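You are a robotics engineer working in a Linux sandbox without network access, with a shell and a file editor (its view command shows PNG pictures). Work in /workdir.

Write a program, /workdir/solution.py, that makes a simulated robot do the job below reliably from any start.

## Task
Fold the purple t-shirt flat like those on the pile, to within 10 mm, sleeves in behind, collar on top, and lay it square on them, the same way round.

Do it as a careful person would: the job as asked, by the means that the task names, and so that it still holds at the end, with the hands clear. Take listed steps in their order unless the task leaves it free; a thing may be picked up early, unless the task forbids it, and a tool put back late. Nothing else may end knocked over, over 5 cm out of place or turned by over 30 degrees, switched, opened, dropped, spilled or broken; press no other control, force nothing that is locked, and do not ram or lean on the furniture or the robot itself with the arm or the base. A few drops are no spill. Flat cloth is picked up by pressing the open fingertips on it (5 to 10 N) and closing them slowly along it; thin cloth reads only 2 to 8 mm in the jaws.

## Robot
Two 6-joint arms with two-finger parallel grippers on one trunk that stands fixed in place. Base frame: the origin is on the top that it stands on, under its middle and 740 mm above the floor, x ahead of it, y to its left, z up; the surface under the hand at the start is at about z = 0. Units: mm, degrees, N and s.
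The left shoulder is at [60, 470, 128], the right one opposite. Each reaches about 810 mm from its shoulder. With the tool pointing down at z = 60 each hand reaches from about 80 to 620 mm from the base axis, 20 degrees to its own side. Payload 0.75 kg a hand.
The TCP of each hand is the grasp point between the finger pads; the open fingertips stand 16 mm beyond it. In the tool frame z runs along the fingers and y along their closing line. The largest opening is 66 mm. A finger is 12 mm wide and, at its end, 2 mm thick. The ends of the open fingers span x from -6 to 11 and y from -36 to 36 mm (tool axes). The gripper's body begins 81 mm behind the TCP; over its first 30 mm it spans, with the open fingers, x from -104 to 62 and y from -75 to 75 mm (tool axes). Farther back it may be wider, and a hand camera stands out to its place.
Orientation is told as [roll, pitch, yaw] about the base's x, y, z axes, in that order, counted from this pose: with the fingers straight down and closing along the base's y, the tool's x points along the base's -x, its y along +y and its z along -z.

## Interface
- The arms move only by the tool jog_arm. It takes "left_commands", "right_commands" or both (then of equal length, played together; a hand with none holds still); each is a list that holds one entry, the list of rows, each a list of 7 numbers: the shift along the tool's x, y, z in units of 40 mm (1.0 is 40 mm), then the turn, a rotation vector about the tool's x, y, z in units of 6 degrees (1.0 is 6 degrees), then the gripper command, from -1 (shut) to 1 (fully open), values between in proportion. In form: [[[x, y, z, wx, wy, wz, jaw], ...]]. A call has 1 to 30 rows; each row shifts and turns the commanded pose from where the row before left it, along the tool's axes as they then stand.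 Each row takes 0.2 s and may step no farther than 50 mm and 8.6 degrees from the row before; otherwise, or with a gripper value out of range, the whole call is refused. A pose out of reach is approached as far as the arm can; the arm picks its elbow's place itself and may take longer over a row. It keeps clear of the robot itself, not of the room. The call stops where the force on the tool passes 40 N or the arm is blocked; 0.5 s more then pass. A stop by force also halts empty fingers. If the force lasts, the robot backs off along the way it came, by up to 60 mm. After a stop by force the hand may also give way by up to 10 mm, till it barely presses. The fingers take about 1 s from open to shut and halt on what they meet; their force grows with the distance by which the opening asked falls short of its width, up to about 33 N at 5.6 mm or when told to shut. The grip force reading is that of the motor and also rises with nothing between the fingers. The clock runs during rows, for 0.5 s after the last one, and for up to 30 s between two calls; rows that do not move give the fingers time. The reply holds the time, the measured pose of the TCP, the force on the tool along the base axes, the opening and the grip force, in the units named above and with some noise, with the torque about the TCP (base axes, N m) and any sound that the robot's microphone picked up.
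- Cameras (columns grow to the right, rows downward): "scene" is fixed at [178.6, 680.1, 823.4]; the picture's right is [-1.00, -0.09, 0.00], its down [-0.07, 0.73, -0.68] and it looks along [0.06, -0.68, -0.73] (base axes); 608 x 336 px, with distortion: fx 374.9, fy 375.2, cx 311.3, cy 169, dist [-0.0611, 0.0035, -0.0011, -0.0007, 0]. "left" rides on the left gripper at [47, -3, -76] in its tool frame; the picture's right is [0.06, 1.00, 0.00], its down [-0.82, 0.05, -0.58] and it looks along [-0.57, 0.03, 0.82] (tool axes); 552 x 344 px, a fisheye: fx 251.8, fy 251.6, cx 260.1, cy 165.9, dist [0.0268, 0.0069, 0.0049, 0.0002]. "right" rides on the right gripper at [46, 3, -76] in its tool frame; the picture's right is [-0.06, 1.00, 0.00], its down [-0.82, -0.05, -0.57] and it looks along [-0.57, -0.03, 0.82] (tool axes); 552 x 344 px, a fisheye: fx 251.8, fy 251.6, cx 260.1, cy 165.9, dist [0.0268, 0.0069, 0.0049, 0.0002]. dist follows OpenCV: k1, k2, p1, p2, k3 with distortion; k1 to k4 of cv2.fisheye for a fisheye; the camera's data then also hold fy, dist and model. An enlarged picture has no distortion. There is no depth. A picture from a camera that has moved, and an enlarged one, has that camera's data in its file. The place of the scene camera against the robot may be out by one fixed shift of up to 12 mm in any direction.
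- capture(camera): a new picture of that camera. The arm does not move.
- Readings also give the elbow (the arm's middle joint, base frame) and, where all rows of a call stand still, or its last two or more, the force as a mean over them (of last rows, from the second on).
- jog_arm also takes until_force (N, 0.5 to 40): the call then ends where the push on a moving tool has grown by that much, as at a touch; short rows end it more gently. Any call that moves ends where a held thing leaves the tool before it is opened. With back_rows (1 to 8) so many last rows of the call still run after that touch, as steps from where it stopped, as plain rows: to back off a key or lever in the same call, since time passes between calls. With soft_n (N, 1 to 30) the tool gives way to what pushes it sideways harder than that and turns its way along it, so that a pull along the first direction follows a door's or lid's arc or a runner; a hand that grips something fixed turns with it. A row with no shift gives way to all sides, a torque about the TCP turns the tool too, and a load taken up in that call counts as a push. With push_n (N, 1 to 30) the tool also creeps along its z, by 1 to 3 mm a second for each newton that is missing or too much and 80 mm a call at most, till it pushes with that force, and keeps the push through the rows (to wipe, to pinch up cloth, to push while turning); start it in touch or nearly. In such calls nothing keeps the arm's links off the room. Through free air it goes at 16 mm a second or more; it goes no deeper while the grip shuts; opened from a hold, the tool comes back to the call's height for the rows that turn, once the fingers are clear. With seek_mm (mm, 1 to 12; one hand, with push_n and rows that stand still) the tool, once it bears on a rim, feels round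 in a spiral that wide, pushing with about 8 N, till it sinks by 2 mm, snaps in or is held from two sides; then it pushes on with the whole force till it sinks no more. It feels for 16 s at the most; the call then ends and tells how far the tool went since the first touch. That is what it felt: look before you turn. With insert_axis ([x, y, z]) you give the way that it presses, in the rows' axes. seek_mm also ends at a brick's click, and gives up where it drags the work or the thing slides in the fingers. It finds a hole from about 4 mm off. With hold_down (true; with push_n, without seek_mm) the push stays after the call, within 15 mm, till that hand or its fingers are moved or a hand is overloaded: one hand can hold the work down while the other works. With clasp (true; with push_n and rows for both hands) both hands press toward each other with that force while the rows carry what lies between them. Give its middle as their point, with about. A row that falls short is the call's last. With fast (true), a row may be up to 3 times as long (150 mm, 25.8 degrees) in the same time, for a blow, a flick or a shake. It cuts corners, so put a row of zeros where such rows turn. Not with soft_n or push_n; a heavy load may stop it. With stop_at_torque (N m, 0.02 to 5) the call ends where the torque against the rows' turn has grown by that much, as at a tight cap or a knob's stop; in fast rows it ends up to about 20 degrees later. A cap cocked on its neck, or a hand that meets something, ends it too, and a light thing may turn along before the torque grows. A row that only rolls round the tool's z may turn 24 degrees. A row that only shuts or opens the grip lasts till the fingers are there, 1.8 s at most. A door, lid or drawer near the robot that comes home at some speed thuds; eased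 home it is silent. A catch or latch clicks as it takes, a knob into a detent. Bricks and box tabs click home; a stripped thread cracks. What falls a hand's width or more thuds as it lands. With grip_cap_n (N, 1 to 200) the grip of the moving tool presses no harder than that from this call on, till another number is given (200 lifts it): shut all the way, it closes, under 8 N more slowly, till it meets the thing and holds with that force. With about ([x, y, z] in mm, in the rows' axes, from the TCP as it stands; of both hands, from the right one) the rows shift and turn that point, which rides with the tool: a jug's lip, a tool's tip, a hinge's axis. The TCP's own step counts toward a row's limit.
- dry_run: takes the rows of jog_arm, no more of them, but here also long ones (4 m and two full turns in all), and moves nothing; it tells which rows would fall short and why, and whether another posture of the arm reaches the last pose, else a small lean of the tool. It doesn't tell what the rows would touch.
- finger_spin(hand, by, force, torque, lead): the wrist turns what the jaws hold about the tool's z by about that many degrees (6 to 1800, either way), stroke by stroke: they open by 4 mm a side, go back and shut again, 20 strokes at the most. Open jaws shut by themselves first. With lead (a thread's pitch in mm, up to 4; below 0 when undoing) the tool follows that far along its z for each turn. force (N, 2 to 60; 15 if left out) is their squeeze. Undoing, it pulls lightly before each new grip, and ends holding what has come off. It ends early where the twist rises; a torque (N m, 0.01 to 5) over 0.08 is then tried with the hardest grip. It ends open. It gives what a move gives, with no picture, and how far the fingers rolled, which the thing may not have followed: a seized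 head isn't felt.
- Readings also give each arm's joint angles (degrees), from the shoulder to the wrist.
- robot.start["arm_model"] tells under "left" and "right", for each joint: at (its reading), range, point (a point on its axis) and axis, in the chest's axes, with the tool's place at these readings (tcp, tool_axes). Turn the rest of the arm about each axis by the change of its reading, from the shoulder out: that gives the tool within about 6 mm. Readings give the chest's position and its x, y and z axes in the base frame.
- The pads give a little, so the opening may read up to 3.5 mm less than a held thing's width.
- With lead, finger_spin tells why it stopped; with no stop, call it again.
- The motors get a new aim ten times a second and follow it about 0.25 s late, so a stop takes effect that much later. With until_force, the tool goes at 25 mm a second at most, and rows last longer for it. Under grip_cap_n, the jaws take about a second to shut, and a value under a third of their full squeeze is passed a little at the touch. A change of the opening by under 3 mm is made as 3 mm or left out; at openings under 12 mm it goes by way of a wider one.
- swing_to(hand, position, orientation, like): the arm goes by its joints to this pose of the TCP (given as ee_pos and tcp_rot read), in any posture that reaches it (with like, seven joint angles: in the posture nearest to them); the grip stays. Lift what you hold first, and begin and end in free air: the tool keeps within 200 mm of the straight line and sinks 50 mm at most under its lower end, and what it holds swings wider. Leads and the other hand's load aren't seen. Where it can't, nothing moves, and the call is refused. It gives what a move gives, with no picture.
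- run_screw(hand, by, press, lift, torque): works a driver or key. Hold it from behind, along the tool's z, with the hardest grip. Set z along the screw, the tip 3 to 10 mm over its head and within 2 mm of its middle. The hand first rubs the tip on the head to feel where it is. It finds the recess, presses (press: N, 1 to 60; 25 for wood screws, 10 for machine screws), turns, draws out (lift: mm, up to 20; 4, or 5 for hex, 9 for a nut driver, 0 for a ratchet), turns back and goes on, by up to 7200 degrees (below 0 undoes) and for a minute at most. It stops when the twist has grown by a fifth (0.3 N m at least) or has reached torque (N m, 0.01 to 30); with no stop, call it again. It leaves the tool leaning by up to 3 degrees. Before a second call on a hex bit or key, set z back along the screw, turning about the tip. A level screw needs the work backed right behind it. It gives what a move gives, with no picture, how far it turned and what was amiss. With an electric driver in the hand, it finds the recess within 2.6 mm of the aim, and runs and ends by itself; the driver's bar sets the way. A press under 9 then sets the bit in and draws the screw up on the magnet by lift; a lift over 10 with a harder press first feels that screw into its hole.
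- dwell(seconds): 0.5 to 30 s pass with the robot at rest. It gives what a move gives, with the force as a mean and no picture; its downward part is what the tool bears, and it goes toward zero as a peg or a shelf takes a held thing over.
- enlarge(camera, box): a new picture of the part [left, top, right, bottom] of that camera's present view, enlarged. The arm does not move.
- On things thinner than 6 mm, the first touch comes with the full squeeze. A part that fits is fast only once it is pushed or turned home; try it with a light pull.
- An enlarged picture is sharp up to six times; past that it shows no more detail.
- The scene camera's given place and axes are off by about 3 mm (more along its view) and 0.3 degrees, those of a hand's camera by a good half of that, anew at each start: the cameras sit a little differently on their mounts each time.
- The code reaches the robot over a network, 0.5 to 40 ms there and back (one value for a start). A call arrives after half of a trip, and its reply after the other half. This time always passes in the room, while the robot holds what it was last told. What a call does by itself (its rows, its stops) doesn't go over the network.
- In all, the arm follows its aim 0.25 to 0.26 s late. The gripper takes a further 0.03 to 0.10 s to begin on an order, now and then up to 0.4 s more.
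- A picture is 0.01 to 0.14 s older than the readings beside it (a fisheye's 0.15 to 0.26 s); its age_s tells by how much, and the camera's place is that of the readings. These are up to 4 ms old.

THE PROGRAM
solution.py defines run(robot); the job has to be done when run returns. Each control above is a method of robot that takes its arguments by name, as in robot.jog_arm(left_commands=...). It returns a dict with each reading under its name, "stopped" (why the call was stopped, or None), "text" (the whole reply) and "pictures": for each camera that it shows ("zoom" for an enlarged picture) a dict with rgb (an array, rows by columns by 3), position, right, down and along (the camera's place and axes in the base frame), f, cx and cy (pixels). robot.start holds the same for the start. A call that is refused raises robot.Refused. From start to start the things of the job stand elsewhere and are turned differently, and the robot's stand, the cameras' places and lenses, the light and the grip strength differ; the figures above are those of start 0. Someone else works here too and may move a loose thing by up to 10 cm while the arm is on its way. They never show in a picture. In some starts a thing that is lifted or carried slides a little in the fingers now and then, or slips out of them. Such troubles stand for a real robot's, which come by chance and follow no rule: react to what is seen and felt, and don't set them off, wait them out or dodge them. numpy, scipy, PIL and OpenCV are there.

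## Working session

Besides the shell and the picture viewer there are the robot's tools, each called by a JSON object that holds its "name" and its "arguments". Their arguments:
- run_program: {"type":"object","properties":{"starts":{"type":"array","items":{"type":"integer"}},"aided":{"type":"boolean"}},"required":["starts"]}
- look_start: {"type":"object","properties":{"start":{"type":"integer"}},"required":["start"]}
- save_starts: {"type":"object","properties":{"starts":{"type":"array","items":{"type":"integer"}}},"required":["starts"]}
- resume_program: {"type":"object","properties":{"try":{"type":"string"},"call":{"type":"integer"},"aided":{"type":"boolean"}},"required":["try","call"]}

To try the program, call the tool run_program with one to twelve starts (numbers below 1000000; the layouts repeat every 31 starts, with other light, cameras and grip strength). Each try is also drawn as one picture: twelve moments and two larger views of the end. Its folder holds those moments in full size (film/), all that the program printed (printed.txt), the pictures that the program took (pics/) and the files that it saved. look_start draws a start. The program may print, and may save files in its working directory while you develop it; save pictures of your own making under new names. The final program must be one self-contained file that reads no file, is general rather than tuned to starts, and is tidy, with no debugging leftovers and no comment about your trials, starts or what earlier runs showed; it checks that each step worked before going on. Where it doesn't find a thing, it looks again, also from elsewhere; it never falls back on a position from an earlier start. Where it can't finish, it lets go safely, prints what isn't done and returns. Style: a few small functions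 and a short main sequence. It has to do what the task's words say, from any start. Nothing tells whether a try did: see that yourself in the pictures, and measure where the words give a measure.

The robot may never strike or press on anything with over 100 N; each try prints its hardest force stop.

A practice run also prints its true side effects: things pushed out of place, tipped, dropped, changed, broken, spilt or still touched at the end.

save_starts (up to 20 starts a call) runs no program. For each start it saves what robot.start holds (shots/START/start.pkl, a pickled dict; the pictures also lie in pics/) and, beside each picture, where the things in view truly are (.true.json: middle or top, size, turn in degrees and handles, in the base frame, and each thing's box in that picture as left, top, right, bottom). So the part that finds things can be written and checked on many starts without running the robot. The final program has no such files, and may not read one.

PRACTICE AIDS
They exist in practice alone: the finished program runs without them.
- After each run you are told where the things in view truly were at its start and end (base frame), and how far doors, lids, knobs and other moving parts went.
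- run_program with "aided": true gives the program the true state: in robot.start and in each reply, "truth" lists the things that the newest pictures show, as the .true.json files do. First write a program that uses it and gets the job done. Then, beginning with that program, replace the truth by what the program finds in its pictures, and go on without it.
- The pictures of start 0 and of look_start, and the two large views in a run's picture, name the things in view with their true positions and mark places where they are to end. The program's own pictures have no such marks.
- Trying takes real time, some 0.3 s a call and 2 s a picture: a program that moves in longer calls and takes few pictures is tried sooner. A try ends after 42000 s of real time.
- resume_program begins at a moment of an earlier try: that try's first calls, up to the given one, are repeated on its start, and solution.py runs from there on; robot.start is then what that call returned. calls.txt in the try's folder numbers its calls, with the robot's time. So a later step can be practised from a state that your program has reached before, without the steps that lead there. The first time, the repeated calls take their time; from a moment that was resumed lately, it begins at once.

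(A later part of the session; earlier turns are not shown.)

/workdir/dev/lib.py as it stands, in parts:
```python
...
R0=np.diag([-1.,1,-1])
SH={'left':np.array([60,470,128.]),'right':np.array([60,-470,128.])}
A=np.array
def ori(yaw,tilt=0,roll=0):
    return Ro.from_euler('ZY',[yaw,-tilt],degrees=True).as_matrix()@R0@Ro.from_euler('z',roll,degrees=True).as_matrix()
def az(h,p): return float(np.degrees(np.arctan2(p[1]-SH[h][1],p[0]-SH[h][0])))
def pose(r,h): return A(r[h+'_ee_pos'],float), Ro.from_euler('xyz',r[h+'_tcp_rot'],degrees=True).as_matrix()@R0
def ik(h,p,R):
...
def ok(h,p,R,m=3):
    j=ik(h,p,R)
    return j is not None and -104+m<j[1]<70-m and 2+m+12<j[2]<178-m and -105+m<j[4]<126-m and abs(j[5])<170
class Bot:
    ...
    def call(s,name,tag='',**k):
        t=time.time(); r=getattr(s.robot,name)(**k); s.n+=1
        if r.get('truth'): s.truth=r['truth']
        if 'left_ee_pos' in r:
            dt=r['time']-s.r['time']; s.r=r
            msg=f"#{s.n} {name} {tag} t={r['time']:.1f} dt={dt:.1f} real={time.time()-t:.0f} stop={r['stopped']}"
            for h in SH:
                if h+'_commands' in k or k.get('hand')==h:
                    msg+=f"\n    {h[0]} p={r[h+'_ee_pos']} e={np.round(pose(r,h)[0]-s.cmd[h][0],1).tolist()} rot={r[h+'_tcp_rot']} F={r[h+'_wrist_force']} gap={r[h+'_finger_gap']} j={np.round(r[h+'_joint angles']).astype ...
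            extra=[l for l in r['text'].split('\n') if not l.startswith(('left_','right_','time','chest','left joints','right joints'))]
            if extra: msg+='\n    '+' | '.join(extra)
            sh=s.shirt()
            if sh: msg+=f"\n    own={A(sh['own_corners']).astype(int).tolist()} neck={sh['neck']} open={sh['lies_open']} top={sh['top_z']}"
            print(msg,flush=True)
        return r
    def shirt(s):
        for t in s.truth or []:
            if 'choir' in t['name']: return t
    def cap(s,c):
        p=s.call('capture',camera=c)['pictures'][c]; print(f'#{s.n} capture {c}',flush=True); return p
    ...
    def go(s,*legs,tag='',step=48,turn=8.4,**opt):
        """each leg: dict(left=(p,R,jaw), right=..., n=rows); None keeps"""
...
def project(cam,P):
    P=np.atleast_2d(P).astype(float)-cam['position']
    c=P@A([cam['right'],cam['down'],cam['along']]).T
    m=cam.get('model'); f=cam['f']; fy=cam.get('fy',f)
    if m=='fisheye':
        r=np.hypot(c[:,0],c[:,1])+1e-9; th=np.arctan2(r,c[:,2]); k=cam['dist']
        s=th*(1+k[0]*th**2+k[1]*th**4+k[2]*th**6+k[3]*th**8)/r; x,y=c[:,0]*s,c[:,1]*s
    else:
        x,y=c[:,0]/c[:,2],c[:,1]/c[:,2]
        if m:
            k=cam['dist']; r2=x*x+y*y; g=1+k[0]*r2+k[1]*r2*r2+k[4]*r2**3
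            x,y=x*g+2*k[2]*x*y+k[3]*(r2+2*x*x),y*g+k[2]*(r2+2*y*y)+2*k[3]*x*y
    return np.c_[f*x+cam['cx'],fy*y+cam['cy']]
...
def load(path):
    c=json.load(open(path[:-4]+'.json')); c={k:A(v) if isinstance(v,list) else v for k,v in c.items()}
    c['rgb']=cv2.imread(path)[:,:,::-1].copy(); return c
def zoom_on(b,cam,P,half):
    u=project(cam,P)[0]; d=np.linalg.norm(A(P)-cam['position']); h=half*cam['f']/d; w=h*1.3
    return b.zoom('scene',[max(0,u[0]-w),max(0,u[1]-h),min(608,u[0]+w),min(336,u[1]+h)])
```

View /tmp/a.png

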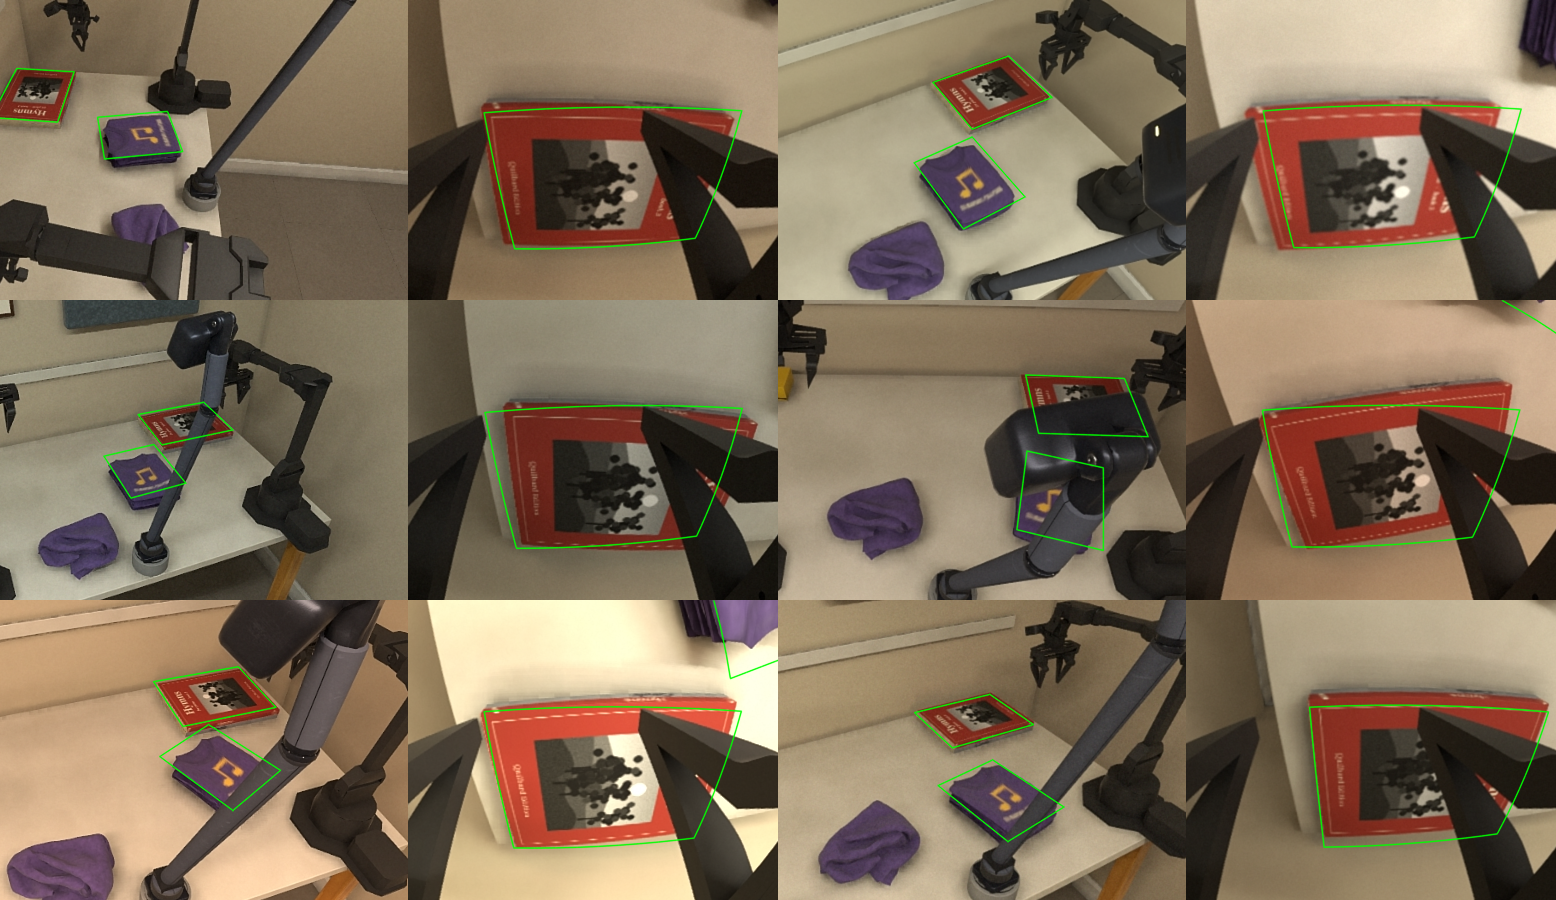

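```bash
cd /workdir/dev; cat >> lib.py <<'E'

def logto():
    sys.stdout=open('log.txt','w',buffering=1)
def start_no(): return int(os.getcwd().split('start')[-1].split('_')[0])
def unit(v): v=A(v,float); return v/np.linalg.norm(v)
def ang(v): return float(np.degrees(np.arctan2(v[1],v[0])))
def dirv(a): return A([np.cos(np.radians(a)),np.sin(np.radians(a))])
def wrap(a,m=360): return (a+m/2)%m-m/2
def tcp(tip,R): return A(tip,float)-16*R[:,2]
def lean(h,tip,yaw,least=0):
    a=az(h,tip)
    for t in range(least,130,3):
        R=ori(a,t,wrap(a-yaw))
        if ok(h,tcp(tip,R),R,6): return tcp(tip,R),R
    print('  !! no lean',h,tip); R=ori(a,np.degrees(np.arctan2(np.hypot(*(A(tip)-SH[h])[:2]),128-tip[2])),wrap(a-yaw)); return tcp(tip,R),R
def pinch_pose(h,xy,along):
    """fingers close across the direction 'along' (deg)"""
    a=az(h,xy); y0=a+wrap(along-a,180); best=None
    for dv in range(-60,61,10):
        for t in range(0,46,5):
            R=ori(y0+dv,t)
            if all(ok(h,tcp([*xy,z],R),R,6) for z in (0,60)):
                c=abs(dv)+t*0.8
                if best is None or c<best[0]: best=(c,R,y0+dv,t)
                break
    return best[1:] if best else (ori(a,45),a,45)
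RES=2.; X0,X1,Y0,Y1=-100,760,-460,680
GX,GY=np.meshgrid(np.arange(X1,X0,-RES),np.arange(Y1,Y0,-RES),indexing='ij')
def classes(rgb):
    f=cv2.GaussianBlur(rgb.astype(np.float32),(0,0),0.8); s=f.sum(2)+20
    pur=np.minimum((f[...,2]-f[...,1])/s/0.04,(f[...,0]-f[...,1])/s/0.025)
    return pur,s
def rect(cam,img,z=3):
    u=project(cam,np.c_[GX.ravel(),GY.ravel(),np.full(GX.size,z)]).astype(np.float32).reshape(*GX.shape,2)
    return cv2.remap(img,u[...,0],u[...,1],cv2.INTER_LINEAR)
def px(p): p=np.atleast_2d(p); return np.c_[(Y1-p[:,1])/RES,(X1-p[:,0])/RES]
E
cat > e2.py <<'E'
from lib import *
from scipy import ndimage as ni
PARK={'left':[260,640,260],'right':[280,-520,260]}
def park(b,hs=SH,**k):
    b.go({h:(b.cmd[h][0]+[0,0,max(0,110-b.cmd[h][0][2])],None,1) for h in hs},{h:(*lean(h,PARK[h],az(h,PARK[h])),1) for h in hs},tag='park')
def survey(b,pile,name):
    cam=b.cap('scene'); m=rect(cam,classes(cam['rgb'])[0])>1
    d=np.stack([GX,GY],-1)-pile['centre'][:2]; R=Ro.from_euler('z',pile['yaw'],degrees=True).as_matrix()[:2,:2]
    o=cam['position']; ex=np.zeros_like(m)
    for z in (0,30,62):
        q=(o[:2]+(np.stack([GX,GY],-1)-o[:2])*(o[2]-z)/(o[2]-3)-pile['centre'][:2])@R
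        ex|=(abs(q[...,0])<108)&(abs(q[...,1])<128)
    m=ni.binary_opening(ni.binary_fill_holes(m&~ex),iterations=2); l,n=ni.label(m); sz=ni.sum(m,l,range(1,n+1))
    m=np.isin(l,1+np.nonzero(sz>300)[0]); P=np.c_[GX[m],GY[m]]
    z=zoom_on(b,cam,[*(P.min(0)+P.max(0))/2,0],max(150,np.ptp(P,axis=0).max()*0.55))
    im=rect(z,z['rgb'])[:,:,::-1].copy()
    for k,c in enumerate(b.shirt()['own_corners']+[b.shirt()['neck']]): cv2.circle(im,tuple(px(A(c))[0].astype(int)),3,[(0,0,255),(0,128,255),(255,255,0),(0,255,0),(255,255,255)][k],-1)
    b.im=im; b.name=name; cv2.imwrite(f'map_{name}.png',im)
    return P
def tip(P,d,inset=22):
    s=P@d; e=P[s.argmax()]; near=P[np.linalg.norm(P-e,axis=1)<45]; inn=unit(near.mean(0)-e)
    return e+inn*inset,ang(inn)
def pinch(b,T,v):
    Q={h:pinch_pose(h,*T[h]) for h in T}; op=[1,0.5,1,0.5][v%4]
    for h in T:
        cv2.drawMarker(b.im,tuple(px(T[h][0])[0].astype(int)),(0,255,255),0,10); print('pinch',h,T[h],Q[h][1:])
    cv2.imwrite(f'map_{b.name}.png',b.im)
    at=lambda z,j:{h:(tcp([*T[h][0],z],Q[h][0]),Q[h][0],j) for h in T}
    b.go(at(110,op),at(45,op),tag='above')
    for h in T: b.cap(h)
    if v%4<2:
        b.go(at(4,op),tag='down')
        b.go(dict(at(4,op),n=3),dict(at(4,-1),n=6,ramp=1),dict(at(4,-1),n=2),tag='push',push_n=6)
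    else:
        b.go(dict(at(-6,op),step=30),tag='down')
        b.go(dict(at(-6,-1),n=6,ramp=1),tag='shut')
    for h in T: b.cap(h)
    return {h:Q[h][1] for h in T}
def carry(b,Y,pts,tag,**k):
    b.go(*[dict({h:(*lean(h,p[h],Y[h]),None) for h in Y},**k) for p in pts],tag=tag)
def line(a,c,n=3): return [{h:A(a[h])+(A(c[h])-A(a[h]))*i/n for h in a} for i in range(1,n+1)]
def release(b,hs):
    b.go(dict({h:(None,None,0.3) for h in hs},n=1),tag='open'); park(b)
def calib(b,book):
    rng=np.random.default_rng(start_no()); c=A(book['centre']); n=0
    while n<36:
        R=ori(rng.uniform(-60,70),rng.uniform(-15,45),rng.uniform(-120,120)); dist=rng.uniform(230,420)
        look=R@unit([-0.3,0,0.95]); camp=c+[*rng.uniform(-40,40,2),0]-look*dist; p=camp-R@[46,3,-76]
        j=ik('right',p,R)
        if look[2]>-0.75 or p[2]<130 or p[0]>540 or p[1]<-560 or p[0]<230 or not ok('right',p,R,8) or abs(j[3])>60 or j[4]<20 or abs(j[5])>130: continue
        if Ro.from_matrix(b.cmd['right'][1].T@R).magnitude()>1.6: continue
        b.go(dict(right=(p,R,1)),dict(right=(None,None,1),n=2)); cam=b.cap('right'); n+=1
        json.dump({k:v for k,v in b.r.items() if k.startswith('right_')},open(f'cal_{n:02d}.json','w'))
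        import pickle; pickle.dump(cam,open(f'cal_{n:02d}.pkl','wb'))
    b.go(dict(right=([350,-470,250],ori(0),1)))
def run(robot):
    logto(); b=Bot(robot); s=start_no(); v=[2,4,6,7,8,12,14,16,19,21,25,18].index(s); print(time.ctime(),'variant',v)
    T0=json.load(open(f'/workdir/shots/{s}/pics/000_scene.true.json'))['things']
    pile=max([t for t in T0 if 'folded' in t['name']],key=lambda t:t['centre'][2]); pile['centre']=A(pile['centre'])
    if s in (2,4,8,19): calib(b,[t for t in T0 if 'book' in t['name']][0])
    park(b); P=survey(b,pile,'0')
    g=tip(P,dirv([0,45,90][v//4]),35); R,yaw,_=pinch_pose('left',g[0],g[1]+90)
    b.go(dict(left=(tcp([*g[0],110],R),R,0.6)),dict(left=(tcp([*g[0],4],R),R,0.6)),dict(left=(None,None,-1)),tag='grab')
    y0=max(-40,pile['centre'][1]+190) if pile['centre'][0]>200 else -40
    Y={'left':yaw}; a={'left':[400,y0+30,470]}; c={'left':[390,520,25]}
    carry(b,Y,[{'left':[*g[0],200]},a],'lift'); Y={'left':0}
    carry(b,Y,line(a,c),'lay'); release(b,Y); P=survey(b,pile,'1')
    g=tip(P,dirv(-90)); Y=pinch(b,{'left':g},v); a={'left':[400,y0,600]}; c={'left':[390,y0+570,25]}
    carry(b,Y,[{'left':[*g[0],200]},a],'lift'); b.cap('scene'); Y={'left':0}
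    carry(b,Y,line(a,c),'lay'); release(b,Y); P=survey(b,pile,'2')
    T={'left':tip(P,dirv(90)),'right':tip(P,dirv(-90))}; D=np.linalg.norm(T['left'][0]-T['right'][0]); print('D',D)
    for k in (3,4,5):
        Y=pinch(b,T,v); Y={h:az(h,[400,150+(250 if h=='left' else -250)]) for h in Y} if k==3 else Y
        yc=140 if k==3 else 170
        pair=lambda x,z,w:{'left':[x,yc+w/2,z],'right':[x,yc-w/2,z]}
        H=400 if k==3 else 450
        carry(b,Y,[{h:[*T[h][0],200] for h in T},pair(250,H,D-40)],'lift')
        for i in range(9):
            carry(b,Y,[pair(250,H,D+i*20)],'stretch')
            e=b.cmd['left'][0][1]-b.r['left_ee_pos'][1]-(b.cmd['right'][0][1]-b.r['right_ee_pos'][1])
            if i==0: e0=e
            if i and e-e0>8: break
        D=D+i*20-15; print('stretched',D); b.cap('scene')
        carry(b,Y,[pair(200,H-60,D)]+line(pair(200,H-60,D),pair(540,25,D),4),'lay'); release(b,Y); P=survey(b,pile,str(k))
        oc=A(b.shirt()['own_corners'])[:,:2]; ce=A(b.shirt()['centre'])[:2]
        q=oc[2:] if (k==3 or v%2) else oc[:2]
        q=q[np.argsort(q[:,1]-0.3*q[:,0]*0)]
        T={h:(p+unit(ce-p)*22,ang(ce-p)) for h,p in zip(('right','left'),q)}
        D=330 if (k==3 or v%2) else 220
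        if k==4: break
    print(time.ctime())
E
cat > ../solution.py <<'E'
import sys
sys.path.insert(0,'/workdir/dev')
from e2 import run
E
cat > mock.py <<'E'
from lib import *
import pickle
class Mock:
    class Refused(Exception): pass
    def __init__(s,n):
        s.start=pickle.load(open(f'/workdir/shots/{n}/start.pkl','rb')); s.start['truth']=json.load(open(f'/workdir/shots/{n}/pics/000_scene.true.json'))['things']
        s.r=dict(s.start); s.P={h:list(pose(s.r,h)) for h in SH}
    def jog_arm(s,**k):
        r=dict(s.r); r['text']=''
        for h in SH:
            for row in k.get(h+'_commands',[[]])[0]:
                assert np.linalg.norm(row[:3])*40<=(150 if k.get('fast') else 50) and np.linalg.norm(row[3:6])*6<=(25.8 if k.get('fast') else 8.6) and abs(row[6])<=1,row
                p,R=s.P[h]; s.P[h]=[p+R@row[:3]*40,R@Ro.from_rotvec(A(row[3:6])*6,degrees=True).as_matrix()]
                if not ok(h,*s.P[h],0): print('   mock: unreachable',h,s.P[h][0].round(),ik(h,*s.P[h]))
            r[h+'_ee_pos']=s.P[h][0].round(1).tolist(); r[h+'_tcp_rot']=Ro.from_matrix(s.P[h][1]@R0).as_euler('xyz',degrees=True).round(1).tolist()
        r['time']+=0.5+0.2*max(len(k.get(h+'_commands',[[]])[0]) for h in SH); s.r=r; return r
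    def dwell(s,seconds): return s.r
    def capture(s,camera): return {'pictures':s.start['pictures']}
    def enlarge(s,camera,box): return {'pictures':{'zoom':s.start['pictures'][camera]}}
if __name__=='__main__':
    import importlib; n=int(sys.argv[2]); os.makedirs(f'/tmp/m_start{n}',exist_ok=True); os.chdir(f'/tmp/m_start{n}')
    importlib.import_module(sys.argv[1]).run(Mock(n))
E
time python mock.py e2 2; grep -e '!!' -e mock -e pinch /tmp/m_start2/log.txt | head -30; grep '^#' /tmp/m_start2/log.txt | tail -3
```

```text
pinch left (array([235.91806686,  41.55389026]), 117.27550987929048) (-62.72449012070953, 0)
pinch left (array([222.17545788, 225.4384694 ]), -110.83396131119201) (-110.83396131119201, 0)
pinch right (array([235.91806686,  41.55389026]), 117.27550987929048) (117.2755098792905, 0)
  !! reach right [536. -28. 110.] None
   mock: unreachable right [536. -28. 110.] None
pinch right (array([180.19489482, 119.15175491]), 161.02959219151347) (151.02959219151347, 15)
pinch left (array([150.29477617, 150.75613859]), -56.02345596374314) (-56.02345596374313, 0)
  !! reach right [184. 117. 125.] None
   mock: unreachable right [184. 117. 125.] None
   mock: unreachable right [184. 117.  93.] None
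  !! reach right [538. -69. 110.] None
   mock: unreachable right [538. -69.  75.] None
   mock: unreachable right [538. -69. 110.] None
#139 jog_arm park t=168.8 dt=4.9 real=0 stop=None
#140 capture scene
#141 zoom scene
real	0m0.975s
user	0m1.318s
sys	0m0.194s
```

```bash
cd /workdir/dev; python - <<'E'
s=open('e2.py').read()
s=s.replace("b.go({h:(b.cmd[h][0]+[0,0,max(0,110-b.cmd[h][0][2])],None,1) for h in hs},","b.go({h:(b.cmd[h][0]-b.cmd[h][1][:,2]*max(0,120-b.cmd[h][0][2]),None,1) for h in hs},")
open('e2.py','w').write(s)
s=open('lib.py').read()
s=s.replace("for z in (0,60)):","for z in (0,110)):")
open('lib.py','w').write(s)
E
for n in 2 7 19; do python mock.py e2 $n; grep -e '!!' -e mock /tmp/m_start$n/log.txt | head; done
```

```text
  !! reach right [529. -77. 119.] None
   mock: unreachable right [529. -77. 119.] None
  !! reach right [529. -77. 119.] None
   mock: unreachable right [529. -77. 119.] None
  !! reach right [529. -77. 119.] None
   mock: unreachable right [534. -73.  80.] None
   mock: unreachable right [529. -77. 119.] None
```

{"name": "run_program", "arguments": {"starts": [2,4,6,7,8,12,14,16,19,21,25,18], "aided": true}}

```text
start 2: the program ran to its end; ended at 184 s after 136 calls; force stops 0; side effects: none; picture: runs/006_start2/film.png
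truly, at the start (base frame, mm): purple choir t-shirt middle [169.0, 123.0, 30.0], its own corners (two of the hem, then the upper outer ends) [[140.0, 146.0, 2.0], [169.0, 197.0, 2.0], [138.0, 169.0, 23.0], [201.0, 112.0, 1.0]], the middle of its top edge [222.0, 172.0, 3.0], 21% lying open; music book middle [557.0, -403.0, 24.0], turned -1.0 degrees; music book middle [558.0, -403.0, 8.0], turned -1.0 degrees; folded purple t-shirt middle [284.0, -121.0, 52.0], turned -89.0 degrees; folded purple t-shirt middle [285.0, -119.0, 31.0], turned -88.0 degrees; folded purple t-shirt middle [289.0, -127.0, 10.0], turned -91.0 degrees
truly, at the end (base frame, mm): purple choir t-shirt middle [485.0, 209.0, 8.0], its own corners (two of the hem, then the upper outer ends) [[428.0, 390.0, 22.0], [356.0, 257.0, 1.0], [501.0, -23.0, 6.0], [340.0, 309.0, 2.0]], the middle of its top edge [434.0, 73.0, 3.0], 48% lying open; music book middle [557.0, -403.0, 24.0], turned -1.0 degrees; music book middle [558.0, -403.0, 8.0], turned -1.0 degrees; folded purple t-shirt middle [284.0, -121.0, 52.0], turned -89.0 degrees

start 4: the program ran to its end; ended at 161 s after 137 calls; force stops 3, the hardest at 40 N; side effects: none; picture: runs/006_start4/film.png
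truly, at the start (base frame, mm): purple choir t-shirt middle [106.0, 150.0, 30.0], its own corners (two of the hem, then the upper outer ends) [[74.0, 168.0, 2.0], [94.0, 223.0, 2.0], [69.0, 190.0, 23.0], [139.0, 143.0, 1.0]], the middle of its top edge [151.0, 206.0, 3.0], 21% lying open; music book middle [557.0, -403.0, 24.0], turned -1.0 degrees; music book middle [558.0, -403.0, 8.0], turned -1.0 degrees; folded purple t-shirt middle [303.0, -111.0, 52.0], turned -89.0 degrees; folded purple t-shirt middle [304.0, -109.0, 31.0], turned -88.0 degrees; folded purple t-shirt middle [308.0, -117.0, 10.0], turned -90.0 degrees
truly, at the end (base frame, mm): purple choir t-shirt middle [367.0, 403.0, 11.0], its own corners (two of the hem, then the upper outer ends) [[351.0, 400.0, 19.0], [397.0, 647.0, 12.0], [371.0, 342.0, 44.0], [463.0, 282.0, 1.0]], the middle of its top edge [250.0, 255.0, 22.0], 43% lying open; folded purple t-shirt middle [299.0, -108.0, 31.0], turned -85.0 degrees; folded purple t-shirt middle [307.0, -116.0, 10.0], turned -88.0 degrees; folded purple t-shirt middle [279.0, -124.0, 52.0], turned -77.0 degrees

start 6: the program ran to its end; ended at 94 s after 63 calls; force stops 0; side effects: none; picture: runs/006_start6/film.png
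truly, at the start (base frame, mm): purple choir t-shirt middle [191.0, 147.0, 30.0], its own corners (two of the hem, then the upper outer ends) [[156.0, 157.0, 2.0], [163.0, 216.0, 2.0], [146.0, 177.0, 23.0], [225.0, 149.0, 1.0]], the middle of its top edge [222.0, 212.0, 3.0], 21% lying open; music book middle [557.0, -403.0, 24.0], turned -1.0 degrees; music book middle [558.0, -403.0, 8.0], turned -1.0 degrees; folded purple t-shirt middle [226.0, -258.0, 52.0], turned -105.0 degrees; folded purple t-shirt middle [224.0, -262.0, 31.0], turned -104.0 degrees; folded purple t-shirt middle [228.0, -267.0, 10.0], turned -107.0 degrees
truly, at the end (base frame, mm): purple choir t-shirt middle [477.0, 161.0, 7.0], its own corners (two of the hem, then the upper outer ends) [[319.0, 1.0, 2.0], [279.0, 310.0, 9.0], [537.0, 398.0, 10.0], [554.0, -69.0, 8.0]], the middle of its top edge [476.0, 158.0, 6.0], 67% lying open; stock box middle [630.0, 500.0, 28.0], turned -95.0 degrees; pencil middle [645.0, 680.0, 3.0], turned -60.0 degrees; music book middle [557.0, -403.0, 24.0], turned -1.0 degrees; music book middle [558.0, -403.0, 8.0], turned -1.0 degrees; folded purple t-shirt middle [226.0, -258.0, 52.0], turned -105.0 degrees; folded purple t-shirt middle [224.0, -262.0, 31.0], turned -104.0 degrees; folded purple t-shirt middle [228.0, -267.0, 10.0], turned -107.0 degrees

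start 7: the program ran to its end; ended at 85 s after 57 calls; force stops 1, the hardest at 50 N; side effects: none; picture: runs/006_start7/film.png
truly, at the start (base frame, mm): purple choir t-shirt middle [161.0, 160.0, 30.0], its own corners (two of the hem, then the upper outer ends) [[125.0, 160.0, 2.0], [115.0, 218.0, 2.0], [109.0, 177.0, 23.0], [194.0, 172.0, 1.0]], the middle of its top edge [173.0, 232.0, 3.0], 21% lying open; music book middle [557.0, -403.0, 24.0], turned -1.0 degrees; music book middle [558.0, -403.0, 8.0], turned -1.0 degrees; folded purple t-shirt middle [138.0, -198.0, 52.0], turned -105.0 degrees; folded purple t-shirt middle [136.0, -203.0, 31.0], turned -103.0 degrees; folded purple t-shirt middle [140.0, -208.0, 10.0], turned -106.0 degrees; stock box middle [630.0, 500.0, 28.0], turned -95.0 degrees
truly, at the end (base frame, mm): purple choir t-shirt middle [465.0, 165.0, 10.0], its own corners (two of the hem, then the upper outer ends) [[412.0, 295.0, 8.0], [402.0, 390.0, 2.0], [302.0, 201.0, 1.0], [469.0, -41.0, 10.0]], the middle of its top edge [457.0, 3.0, 2.0], 50% lying open; music book middle [557.0, -403.0, 24.0], turned -1.0 degrees; music book middle [558.0, -403.0, 8.0], turned -1.0 degrees; folded purple t-shirt middle [138.0, -198.0, 52.0], turned -105.0 degrees; folded purple t-shirt middle [136.0, -203.0, 31.0], turned -103.0 degrees; folded purple t-shirt middle [140.0, -208.0, 10.0], turned -106.0 degrees

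start 8: the program ran to its end; ended at 177 s after 140 calls; force stops 0; side effects: none; picture: runs/006_start8/film.png
truly, at the start (base frame, mm): purple choir t-shirt middle [203.0, 141.0, 30.0], its own corners (two of the hem, then the upper outer ends) [[167.0, 148.0, 2.0], [169.0, 207.0, 2.0], [155.0, 168.0, 23.0], [237.0, 146.0, 1.0]], the middle of its top edge [229.0, 209.0, 3.0], 21% lying open; music book middle [557.0, -403.0, 24.0], turned -1.0 degrees; music book middle [558.0, -403.0, 8.0], turned -1.0 degrees; folded purple t-shirt middle [174.0, -224.0, 52.0], turned -108.0 degrees; folded purple t-shirt middle [171.0, -225.0, 31.0], turned -107.0 degrees; folded purple t-shirt middle [175.0, -231.0, 10.0], turned -110.0 degrees
truly, at the end (base frame, mm): purple choir t-shirt middle [343.0, -56.0, 13.0], its own corners (two of the hem, then the upper outer ends) [[129.0, 57.0, 3.0], [273.0, -93.0, 9.0], [591.0, -100.0, 8.0], [197.0, -133.0, 1.0]], the middle of its top edge [396.0, -99.0, 9.0], 41% lying open; stock box middle [630.0, 500.0, 28.0], turned -95.0 degrees; music book middle [557.0, -403.0, 24.0], turned -1.0 degrees; music book middle [558.0, -403.0, 8.0], turned -1.0 degrees; folded purple t-shirt middle [174.0, -224.0, 52.0], turned -108.0 degrees; folded purple t-shirt middle [171.0, -225.0, 31.0], turned -107.0 degrees; folded purple t-shirt middle [175.0, -231.0, 10.0], turned -110.0 degrees

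start 12: the program ran to its end; ended at 94 s after 62 calls; force stops 0; side effects: none; picture: runs/006_start12/film.png
truly, at the start (base frame, mm): purple choir t-shirt middle [107.0, 166.0, 30.0], its own corners (two of the hem, then the upper outer ends) [[80.0, 190.0, 2.0], [111.0, 240.0, 2.0], [79.0, 213.0, 23.0], [139.0, 153.0, 1.0]], the middle of its top edge [163.0, 211.0, 3.0], 21% lying open; music book middle [557.0, -403.0, 24.0], turned -1.0 degrees; music book middle [558.0, -403.0, 8.0], turned -1.0 degrees; folded purple t-shirt middle [257.0, -259.0, 52.0], turned -67.0 degrees; folded purple t-shirt middle [256.0, -263.0, 31.0], turned -66.0 degrees; folded purple t-shirt middle [264.0, -264.0, 10.0], turned -69.0 degrees; stock box middle [630.0, 500.0, 28.0], turned -95.0 degrees
truly, at the end (base frame, mm): purple choir t-shirt middle [334.0, -61.0, 19.0], its own corners (two of the hem, then the upper outer ends) [[331.0, 48.0, 2.0], [245.0, -89.0, 9.0], [516.0, -106.0, 1.0], [275.0, -126.0, 1.0]], the middle of its top edge [403.0, -107.0, 2.0], 30% lying open; stock box middle [630.0, 500.0, 28.0], turned -95.0 degrees; pencil middle [645.0, 680.0, 3.0], turned -60.0 degrees; music book middle [557.0, -403.0, 24.0], turned -1.0 degrees; music book middle [558.0, -403.0, 8.0], turned -1.0 degrees; folded purple t-shirt middle [257.0, -259.0, 52.0], turned -67.0 degrees; folded purple t-shirt middle [264.0, -264.0, 10.0], turned -69.0 degrees; folded purple t-shirt middle [256.0, -263.0, 31.0], turned -66.0 degrees

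start 14: the program ran to its end; ended at 89 s after 61 calls; force stops 0; side effects: none; picture: runs/006_start14/film.png
truly, at the start (base frame, mm): purple choir t-shirt middle [158.0, 104.0, 30.0], its own corners (two of the hem, then the upper outer ends) [[126.0, 122.0, 2.0], [146.0, 177.0, 2.0], [120.0, 144.0, 23.0], [191.0, 98.0, 1.0]], the middle of its top edge [203.0, 160.0, 3.0], 21% lying open; music book middle [507.0, -453.0, 24.0], turned -1.0 degrees; music book middle [508.0, -453.0, 8.0], turned -1.0 degrees; folded purple t-shirt middle [127.0, -220.0, 52.0], turned -65.0 degrees; stock box middle [580.0, 450.0, 28.0], turned -95.0 degrees; folded purple t-shirt middle [126.0, -226.0, 31.0], turned -64.0 degrees; folded purple t-shirt middle [134.0, -227.0, 10.0], turned -67.0 degrees
truly, at the end (base frame, mm): purple choir t-shirt middle [433.0, 230.0, 11.0], its own corners (two of the hem, then the upper outer ends) [[465.0, 454.0, 3.0], [405.0, 223.0, 3.0], [519.0, 18.0, 29.0], [375.0, 301.0, 1.0]], the middle of its top edge [343.0, 126.0, 10.0], 47% lying open; stock box middle [596.0, 452.0, 28.0], turned -91.0 degrees; folded purple t-shirt middle [127.0, -220.0, 52.0], turned -65.0 degrees; folded purple t-shirt middle [134.0, -227.0, 10.0], turned -67.0 degrees; folded purple t-shirt middle [126.0, -226.0, 31.0], turned -64.0 degrees; pencil middle [595.0, 630.0, 3.0], turned -60.0 degrees

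start 16: the program ran to its end; ended at 83 s after 58 calls; force stops 0; side effects: none; picture: runs/006_start16/film.png
truly, at the start (base frame, mm): purple choir t-shirt middle [195.0, 156.0, 30.0], its own corners (two of the hem, then the upper outer ends) [[159.0, 153.0, 2.0], [146.0, 211.0, 2.0], [142.0, 169.0, 23.0], [227.0, 168.0, 1.0]], the middle of its top edge [203.0, 227.0, 3.0], 21% lying open; music book middle [557.0, -403.0, 24.0], turned -1.0 degrees; music book middle [558.0, -403.0, 8.0], turned -1.0 degrees; folded purple t-shirt middle [189.0, -184.0, 52.0], turned -71.0 degrees; folded purple t-shirt middle [188.0, -186.0, 31.0], turned -70.0 degrees; folded purple t-shirt middle [196.0, -187.0, 10.0], turned -73.0 degrees
truly, at the end (base frame, mm): purple choir t-shirt middle [457.0, 166.0, 6.0], its own corners (two of the hem, then the upper outer ends) [[553.0, 401.0, 2.0], [434.0, 218.0, 2.0], [553.0, -81.0, 4.0], [258.0, 266.0, 7.0]], the middle of its top edge [343.0, 32.0, 2.0], 66% lying open; stock box middle [630.0, 500.0, 28.0], turned -95.0 degrees; folded purple t-shirt middle [189.0, -184.0, 52.0], turned -71.0 degrees; folded purple t-shirt middle [196.0, -187.0, 10.0], turned -73.0 degrees; folded purple t-shirt middle [188.0, -186.0, 31.0], turned -70.0 degrees; music book middle [557.0, -403.0, 24.0], turned -1.0 degrees; music book middle [558.0, -403.0, 8.0], turned -1.0 degrees

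start 19: the program ran to its end; ended at 170 s after 135 calls; force stops 0; side effects: none; picture: runs/006_start19/film.png
truly, at the start (base frame, mm): purple choir t-shirt middle [139.0, 151.0, 30.0], its own corners (two of the hem, then the upper outer ends) [[103.0, 159.0, 2.0], [106.0, 218.0, 2.0], [92.0, 179.0, 23.0], [173.0, 154.0, 1.0]], the middle of its top edge [166.0, 218.0, 3.0], 21% lying open; music book middle [557.0, -403.0, 24.0], turned -1.0 degrees; music book middle [558.0, -403.0, 8.0], turned -1.0 degrees; folded purple t-shirt middle [271.0, -158.0, 52.0], turned -88.0 degrees; folded purple t-shirt middle [272.0, -156.0, 31.0], turned -87.0 degrees; folded purple t-shirt middle [278.0, -164.0, 10.0], turned -90.0 degrees
truly, at the end (base frame, mm): purple choir t-shirt middle [442.0, 211.0, 8.0], its own corners (two of the hem, then the upper outer ends) [[314.0, 369.0, 2.0], [223.0, 76.0, 13.0], [545.0, -29.0, 9.0], [541.0, 353.0, 1.0]], the middle of its top edge [496.0, 195.0, 2.0], 70% lying open; music book middle [557.0, -403.0, 24.0], turned -1.0 degrees; music book middle [558.0, -403.0, 8.0], turned -1.0 degrees; folded purple t-shirt middle [271.0, -158.0, 52.0], turned -88.0 degrees; folded purple t-shirt middle [272.0, -156.0, 31.0], turned -87.0 degrees; folded purple t-shirt middle [278.0, -164.0, 10.0], turned -90.0 degrees

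start 21: the program ran to its end; ended at 82 s after 64 calls; force stops 2, the hardest at 54 N; side effects: none; picture: runs/006_start21/film.png
truly, at the start (base frame, mm): purple choir t-shirt middle [146.0, 87.0, 30.0], its own corners (two of the hem, then the upper outer ends) [[109.0, 84.0, 2.0], [95.0, 141.0, 2.0], [92.0, 99.0, 23.0], [177.0, 101.0, 1.0]], the middle of its top edge [151.0, 159.0, 3.0], 21% lying open; music book middle [507.0, -453.0, 24.0], turned -1.0 degrees; music book middle [508.0, -453.0, 8.0], turned -1.0 degrees; folded purple t-shirt middle [75.0, -206.0, 52.0], turned -86.0 degrees; stock box middle [580.0, 450.0, 28.0], turned -95.0 degrees
truly, at the end (base frame, mm): purple choir t-shirt middle [275.0, 406.0, 19.0], its own corners (two of the hem, then the upper outer ends) [[452.0, 412.0, 2.0], [309.0, 387.0, 2.0], [322.0, 316.0, 2.0], [197.0, 477.0, 1.0]], the middle of its top edge [256.0, 347.0, 2.0], 29% lying open; folded purple t-shirt middle [75.0, -206.0, 52.0], turned -86.0 degrees; folded purple t-shirt middle [75.0, -203.0, 31.0], turned -85.0 degrees; folded purple t-shirt middle [82.0, -210.0, 10.0], turned -88.0 degrees

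start 25: the program ran to its end; ended at 103 s after 68 calls; force stops 0; side effects: none; picture: runs/006_start25/film.png
truly, at the start (base frame, mm): purple choir t-shirt middle [106.0, 153.0, 30.0], its own corners (two of the hem, then the upper outer ends) [[70.0, 160.0, 2.0], [72.0, 219.0, 2.0], [58.0, 179.0, 23.0], [140.0, 158.0, 1.0]], the middle of its top edge [131.0, 221.0, 3.0], 21% lying open; music book middle [557.0, -403.0, 24.0], turned -1.0 degrees; music book middle [558.0, -403.0, 8.0], turned -1.0 degrees; folded purple t-shirt middle [239.0, -263.0, 52.0], turned -120.0 degrees; folded purple t-shirt middle [235.0, -259.0, 31.0], turned -118.0 degrees; folded purple t-shirt middle [238.0, -267.0, 10.0], turned -121.0 degrees; stock box middle [630.0, 500.0, 28.0], turned -95.0 degrees
truly, at the end (base frame, mm): purple choir t-shirt middle [303.0, 448.0, 20.0], its own corners (two of the hem, then the upper outer ends) [[569.0, 433.0, 14.0], [295.0, 428.0, 4.0], [280.0, 399.0, 3.0], [264.0, 455.0, 1.0]], the middle of its top edge [251.0, 421.0, 9.0], 27% lying open; folded purple t-shirt middle [239.0, -263.0, 52.0], turned -120.0 degrees; folded purple t-shirt middle [235.0, -259.0, 31.0], turned -118.0 degrees; folded purple t-shirt middle [238.0, -267.0, 10.0], turned -121.0 degrees

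start 18: the program ran to its end; ended at 87 s after 62 calls; force stops 2, the hardest at 53 N; side effects: none; picture: runs/006_start18/film.png
truly, at the start (base frame, mm): purple choir t-shirt middle [136.0, 150.0, 30.0], its own corners (two of the hem, then the upper outer ends) [[100.0, 148.0, 2.0], [87.0, 206.0, 2.0], [83.0, 164.0, 23.0], [168.0, 163.0, 1.0]], the middle of its top edge [144.0, 222.0, 3.0], 21% lying open; music book middle [507.0, -453.0, 24.0], turned -1.0 degrees; music book middle [508.0, -453.0, 8.0], turned -1.0 degrees; folded purple t-shirt middle [130.0, -231.0, 52.0], turned -123.0 degrees; folded purple t-shirt middle [126.0, -226.0, 31.0], turned -122.0 degrees; folded purple t-shirt middle [128.0, -235.0, 10.0], turned -125.0 degrees
truly, at the end (base frame, mm): purple choir t-shirt middle [322.0, 434.0, 21.0], its own corners (two of the hem, then the upper outer ends) [[556.0, 413.0, 54.0], [335.0, 408.0, 2.0], [151.0, 358.0, 1.0], [297.0, 466.0, 1.0]], the middle of its top edge [185.0, 495.0, 12.0], 33% lying open; stock box middle [600.0, 451.0, 28.0], turned -88.0 degrees; pencil middle [595.0, 630.0, 3.0], turned -60.0 degrees
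```

```bash
cd /workdir; for s in 2 4 6 7 8 12 14 16 19 21 25 18; do echo $s $(head -1 runs/006_start$s/log.txt) $(tail -1 runs/006_start$s/log.txt); done; cat > dev/maps.py <<'E'
import sys,cv2,numpy as np,glob
run=sys.argv[1]; names=sys.argv[2].split(','); sc=float(sys.argv[3]); rows=[]
for s in sys.argv[4:]:
    r=[]
    for n in names:
        im=cv2.imread(f'/workdir/runs/{run}_start{s}/map_{n}.png')
        im=np.zeros((430,570,3),np.uint8) if im is None else im
        im=cv2.resize(im[30:360,30:460],None,fx=sc,fy=sc,interpolation=cv2.INTER_AREA); cv2.putText(im,f'{s}:{n}',(3,13),0,0.5,(0,255,255),1); r.append(im)
    rows.append(np.hstack(r))
cv2.imwrite('/tmp/a.png',np.vstack(rows))
E
python dev/maps.py 006 1,2,3,4 0.8 2 4 6 7 8 12;
```

```text
2 Fri Jan 1 19:08:19 2027 variant 0 Fri Jan 1 19:35:32 2027
4 Fri Jan 1 19:08:39 2027 variant 1 Fri Jan 1 19:24:56 2027
6 Fri Jan 1 19:08:38 2027 variant 2 Fri Jan 1 19:35:14 2027
7 Fri Jan 1 19:08:18 2027 variant 3 Fri Jan 1 19:32:56 2027
8 Fri Jan 1 19:08:38 2027 variant 4 Fri Jan 1 19:35:31 2027
12 Fri Jan 1 19:08:16 2027 variant 5 Fri Jan 1 19:34:26 2027
14 Fri Jan 1 19:08:37 2027 variant 6 Fri Jan 1 19:34:32 2027
16 Fri Jan 1 19:08:18 2027 variant 7 Fri Jan 1 19:31:01 2027
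19 Fri Jan 1 19:08:39 2027 variant 8 Fri Jan 1 19:30:11 2027
21 Fri Jan 1 19:08:38 2027 variant 9 Fri Jan 1 19:28:56 2027
25 Fri Jan 1 19:08:18 2027 variant 10 Fri Jan 1 19:31:01 2027
18 Fri Jan 1 19:08:18 2027 variant 11 Fri Jan 1 19:31:36 2027
```

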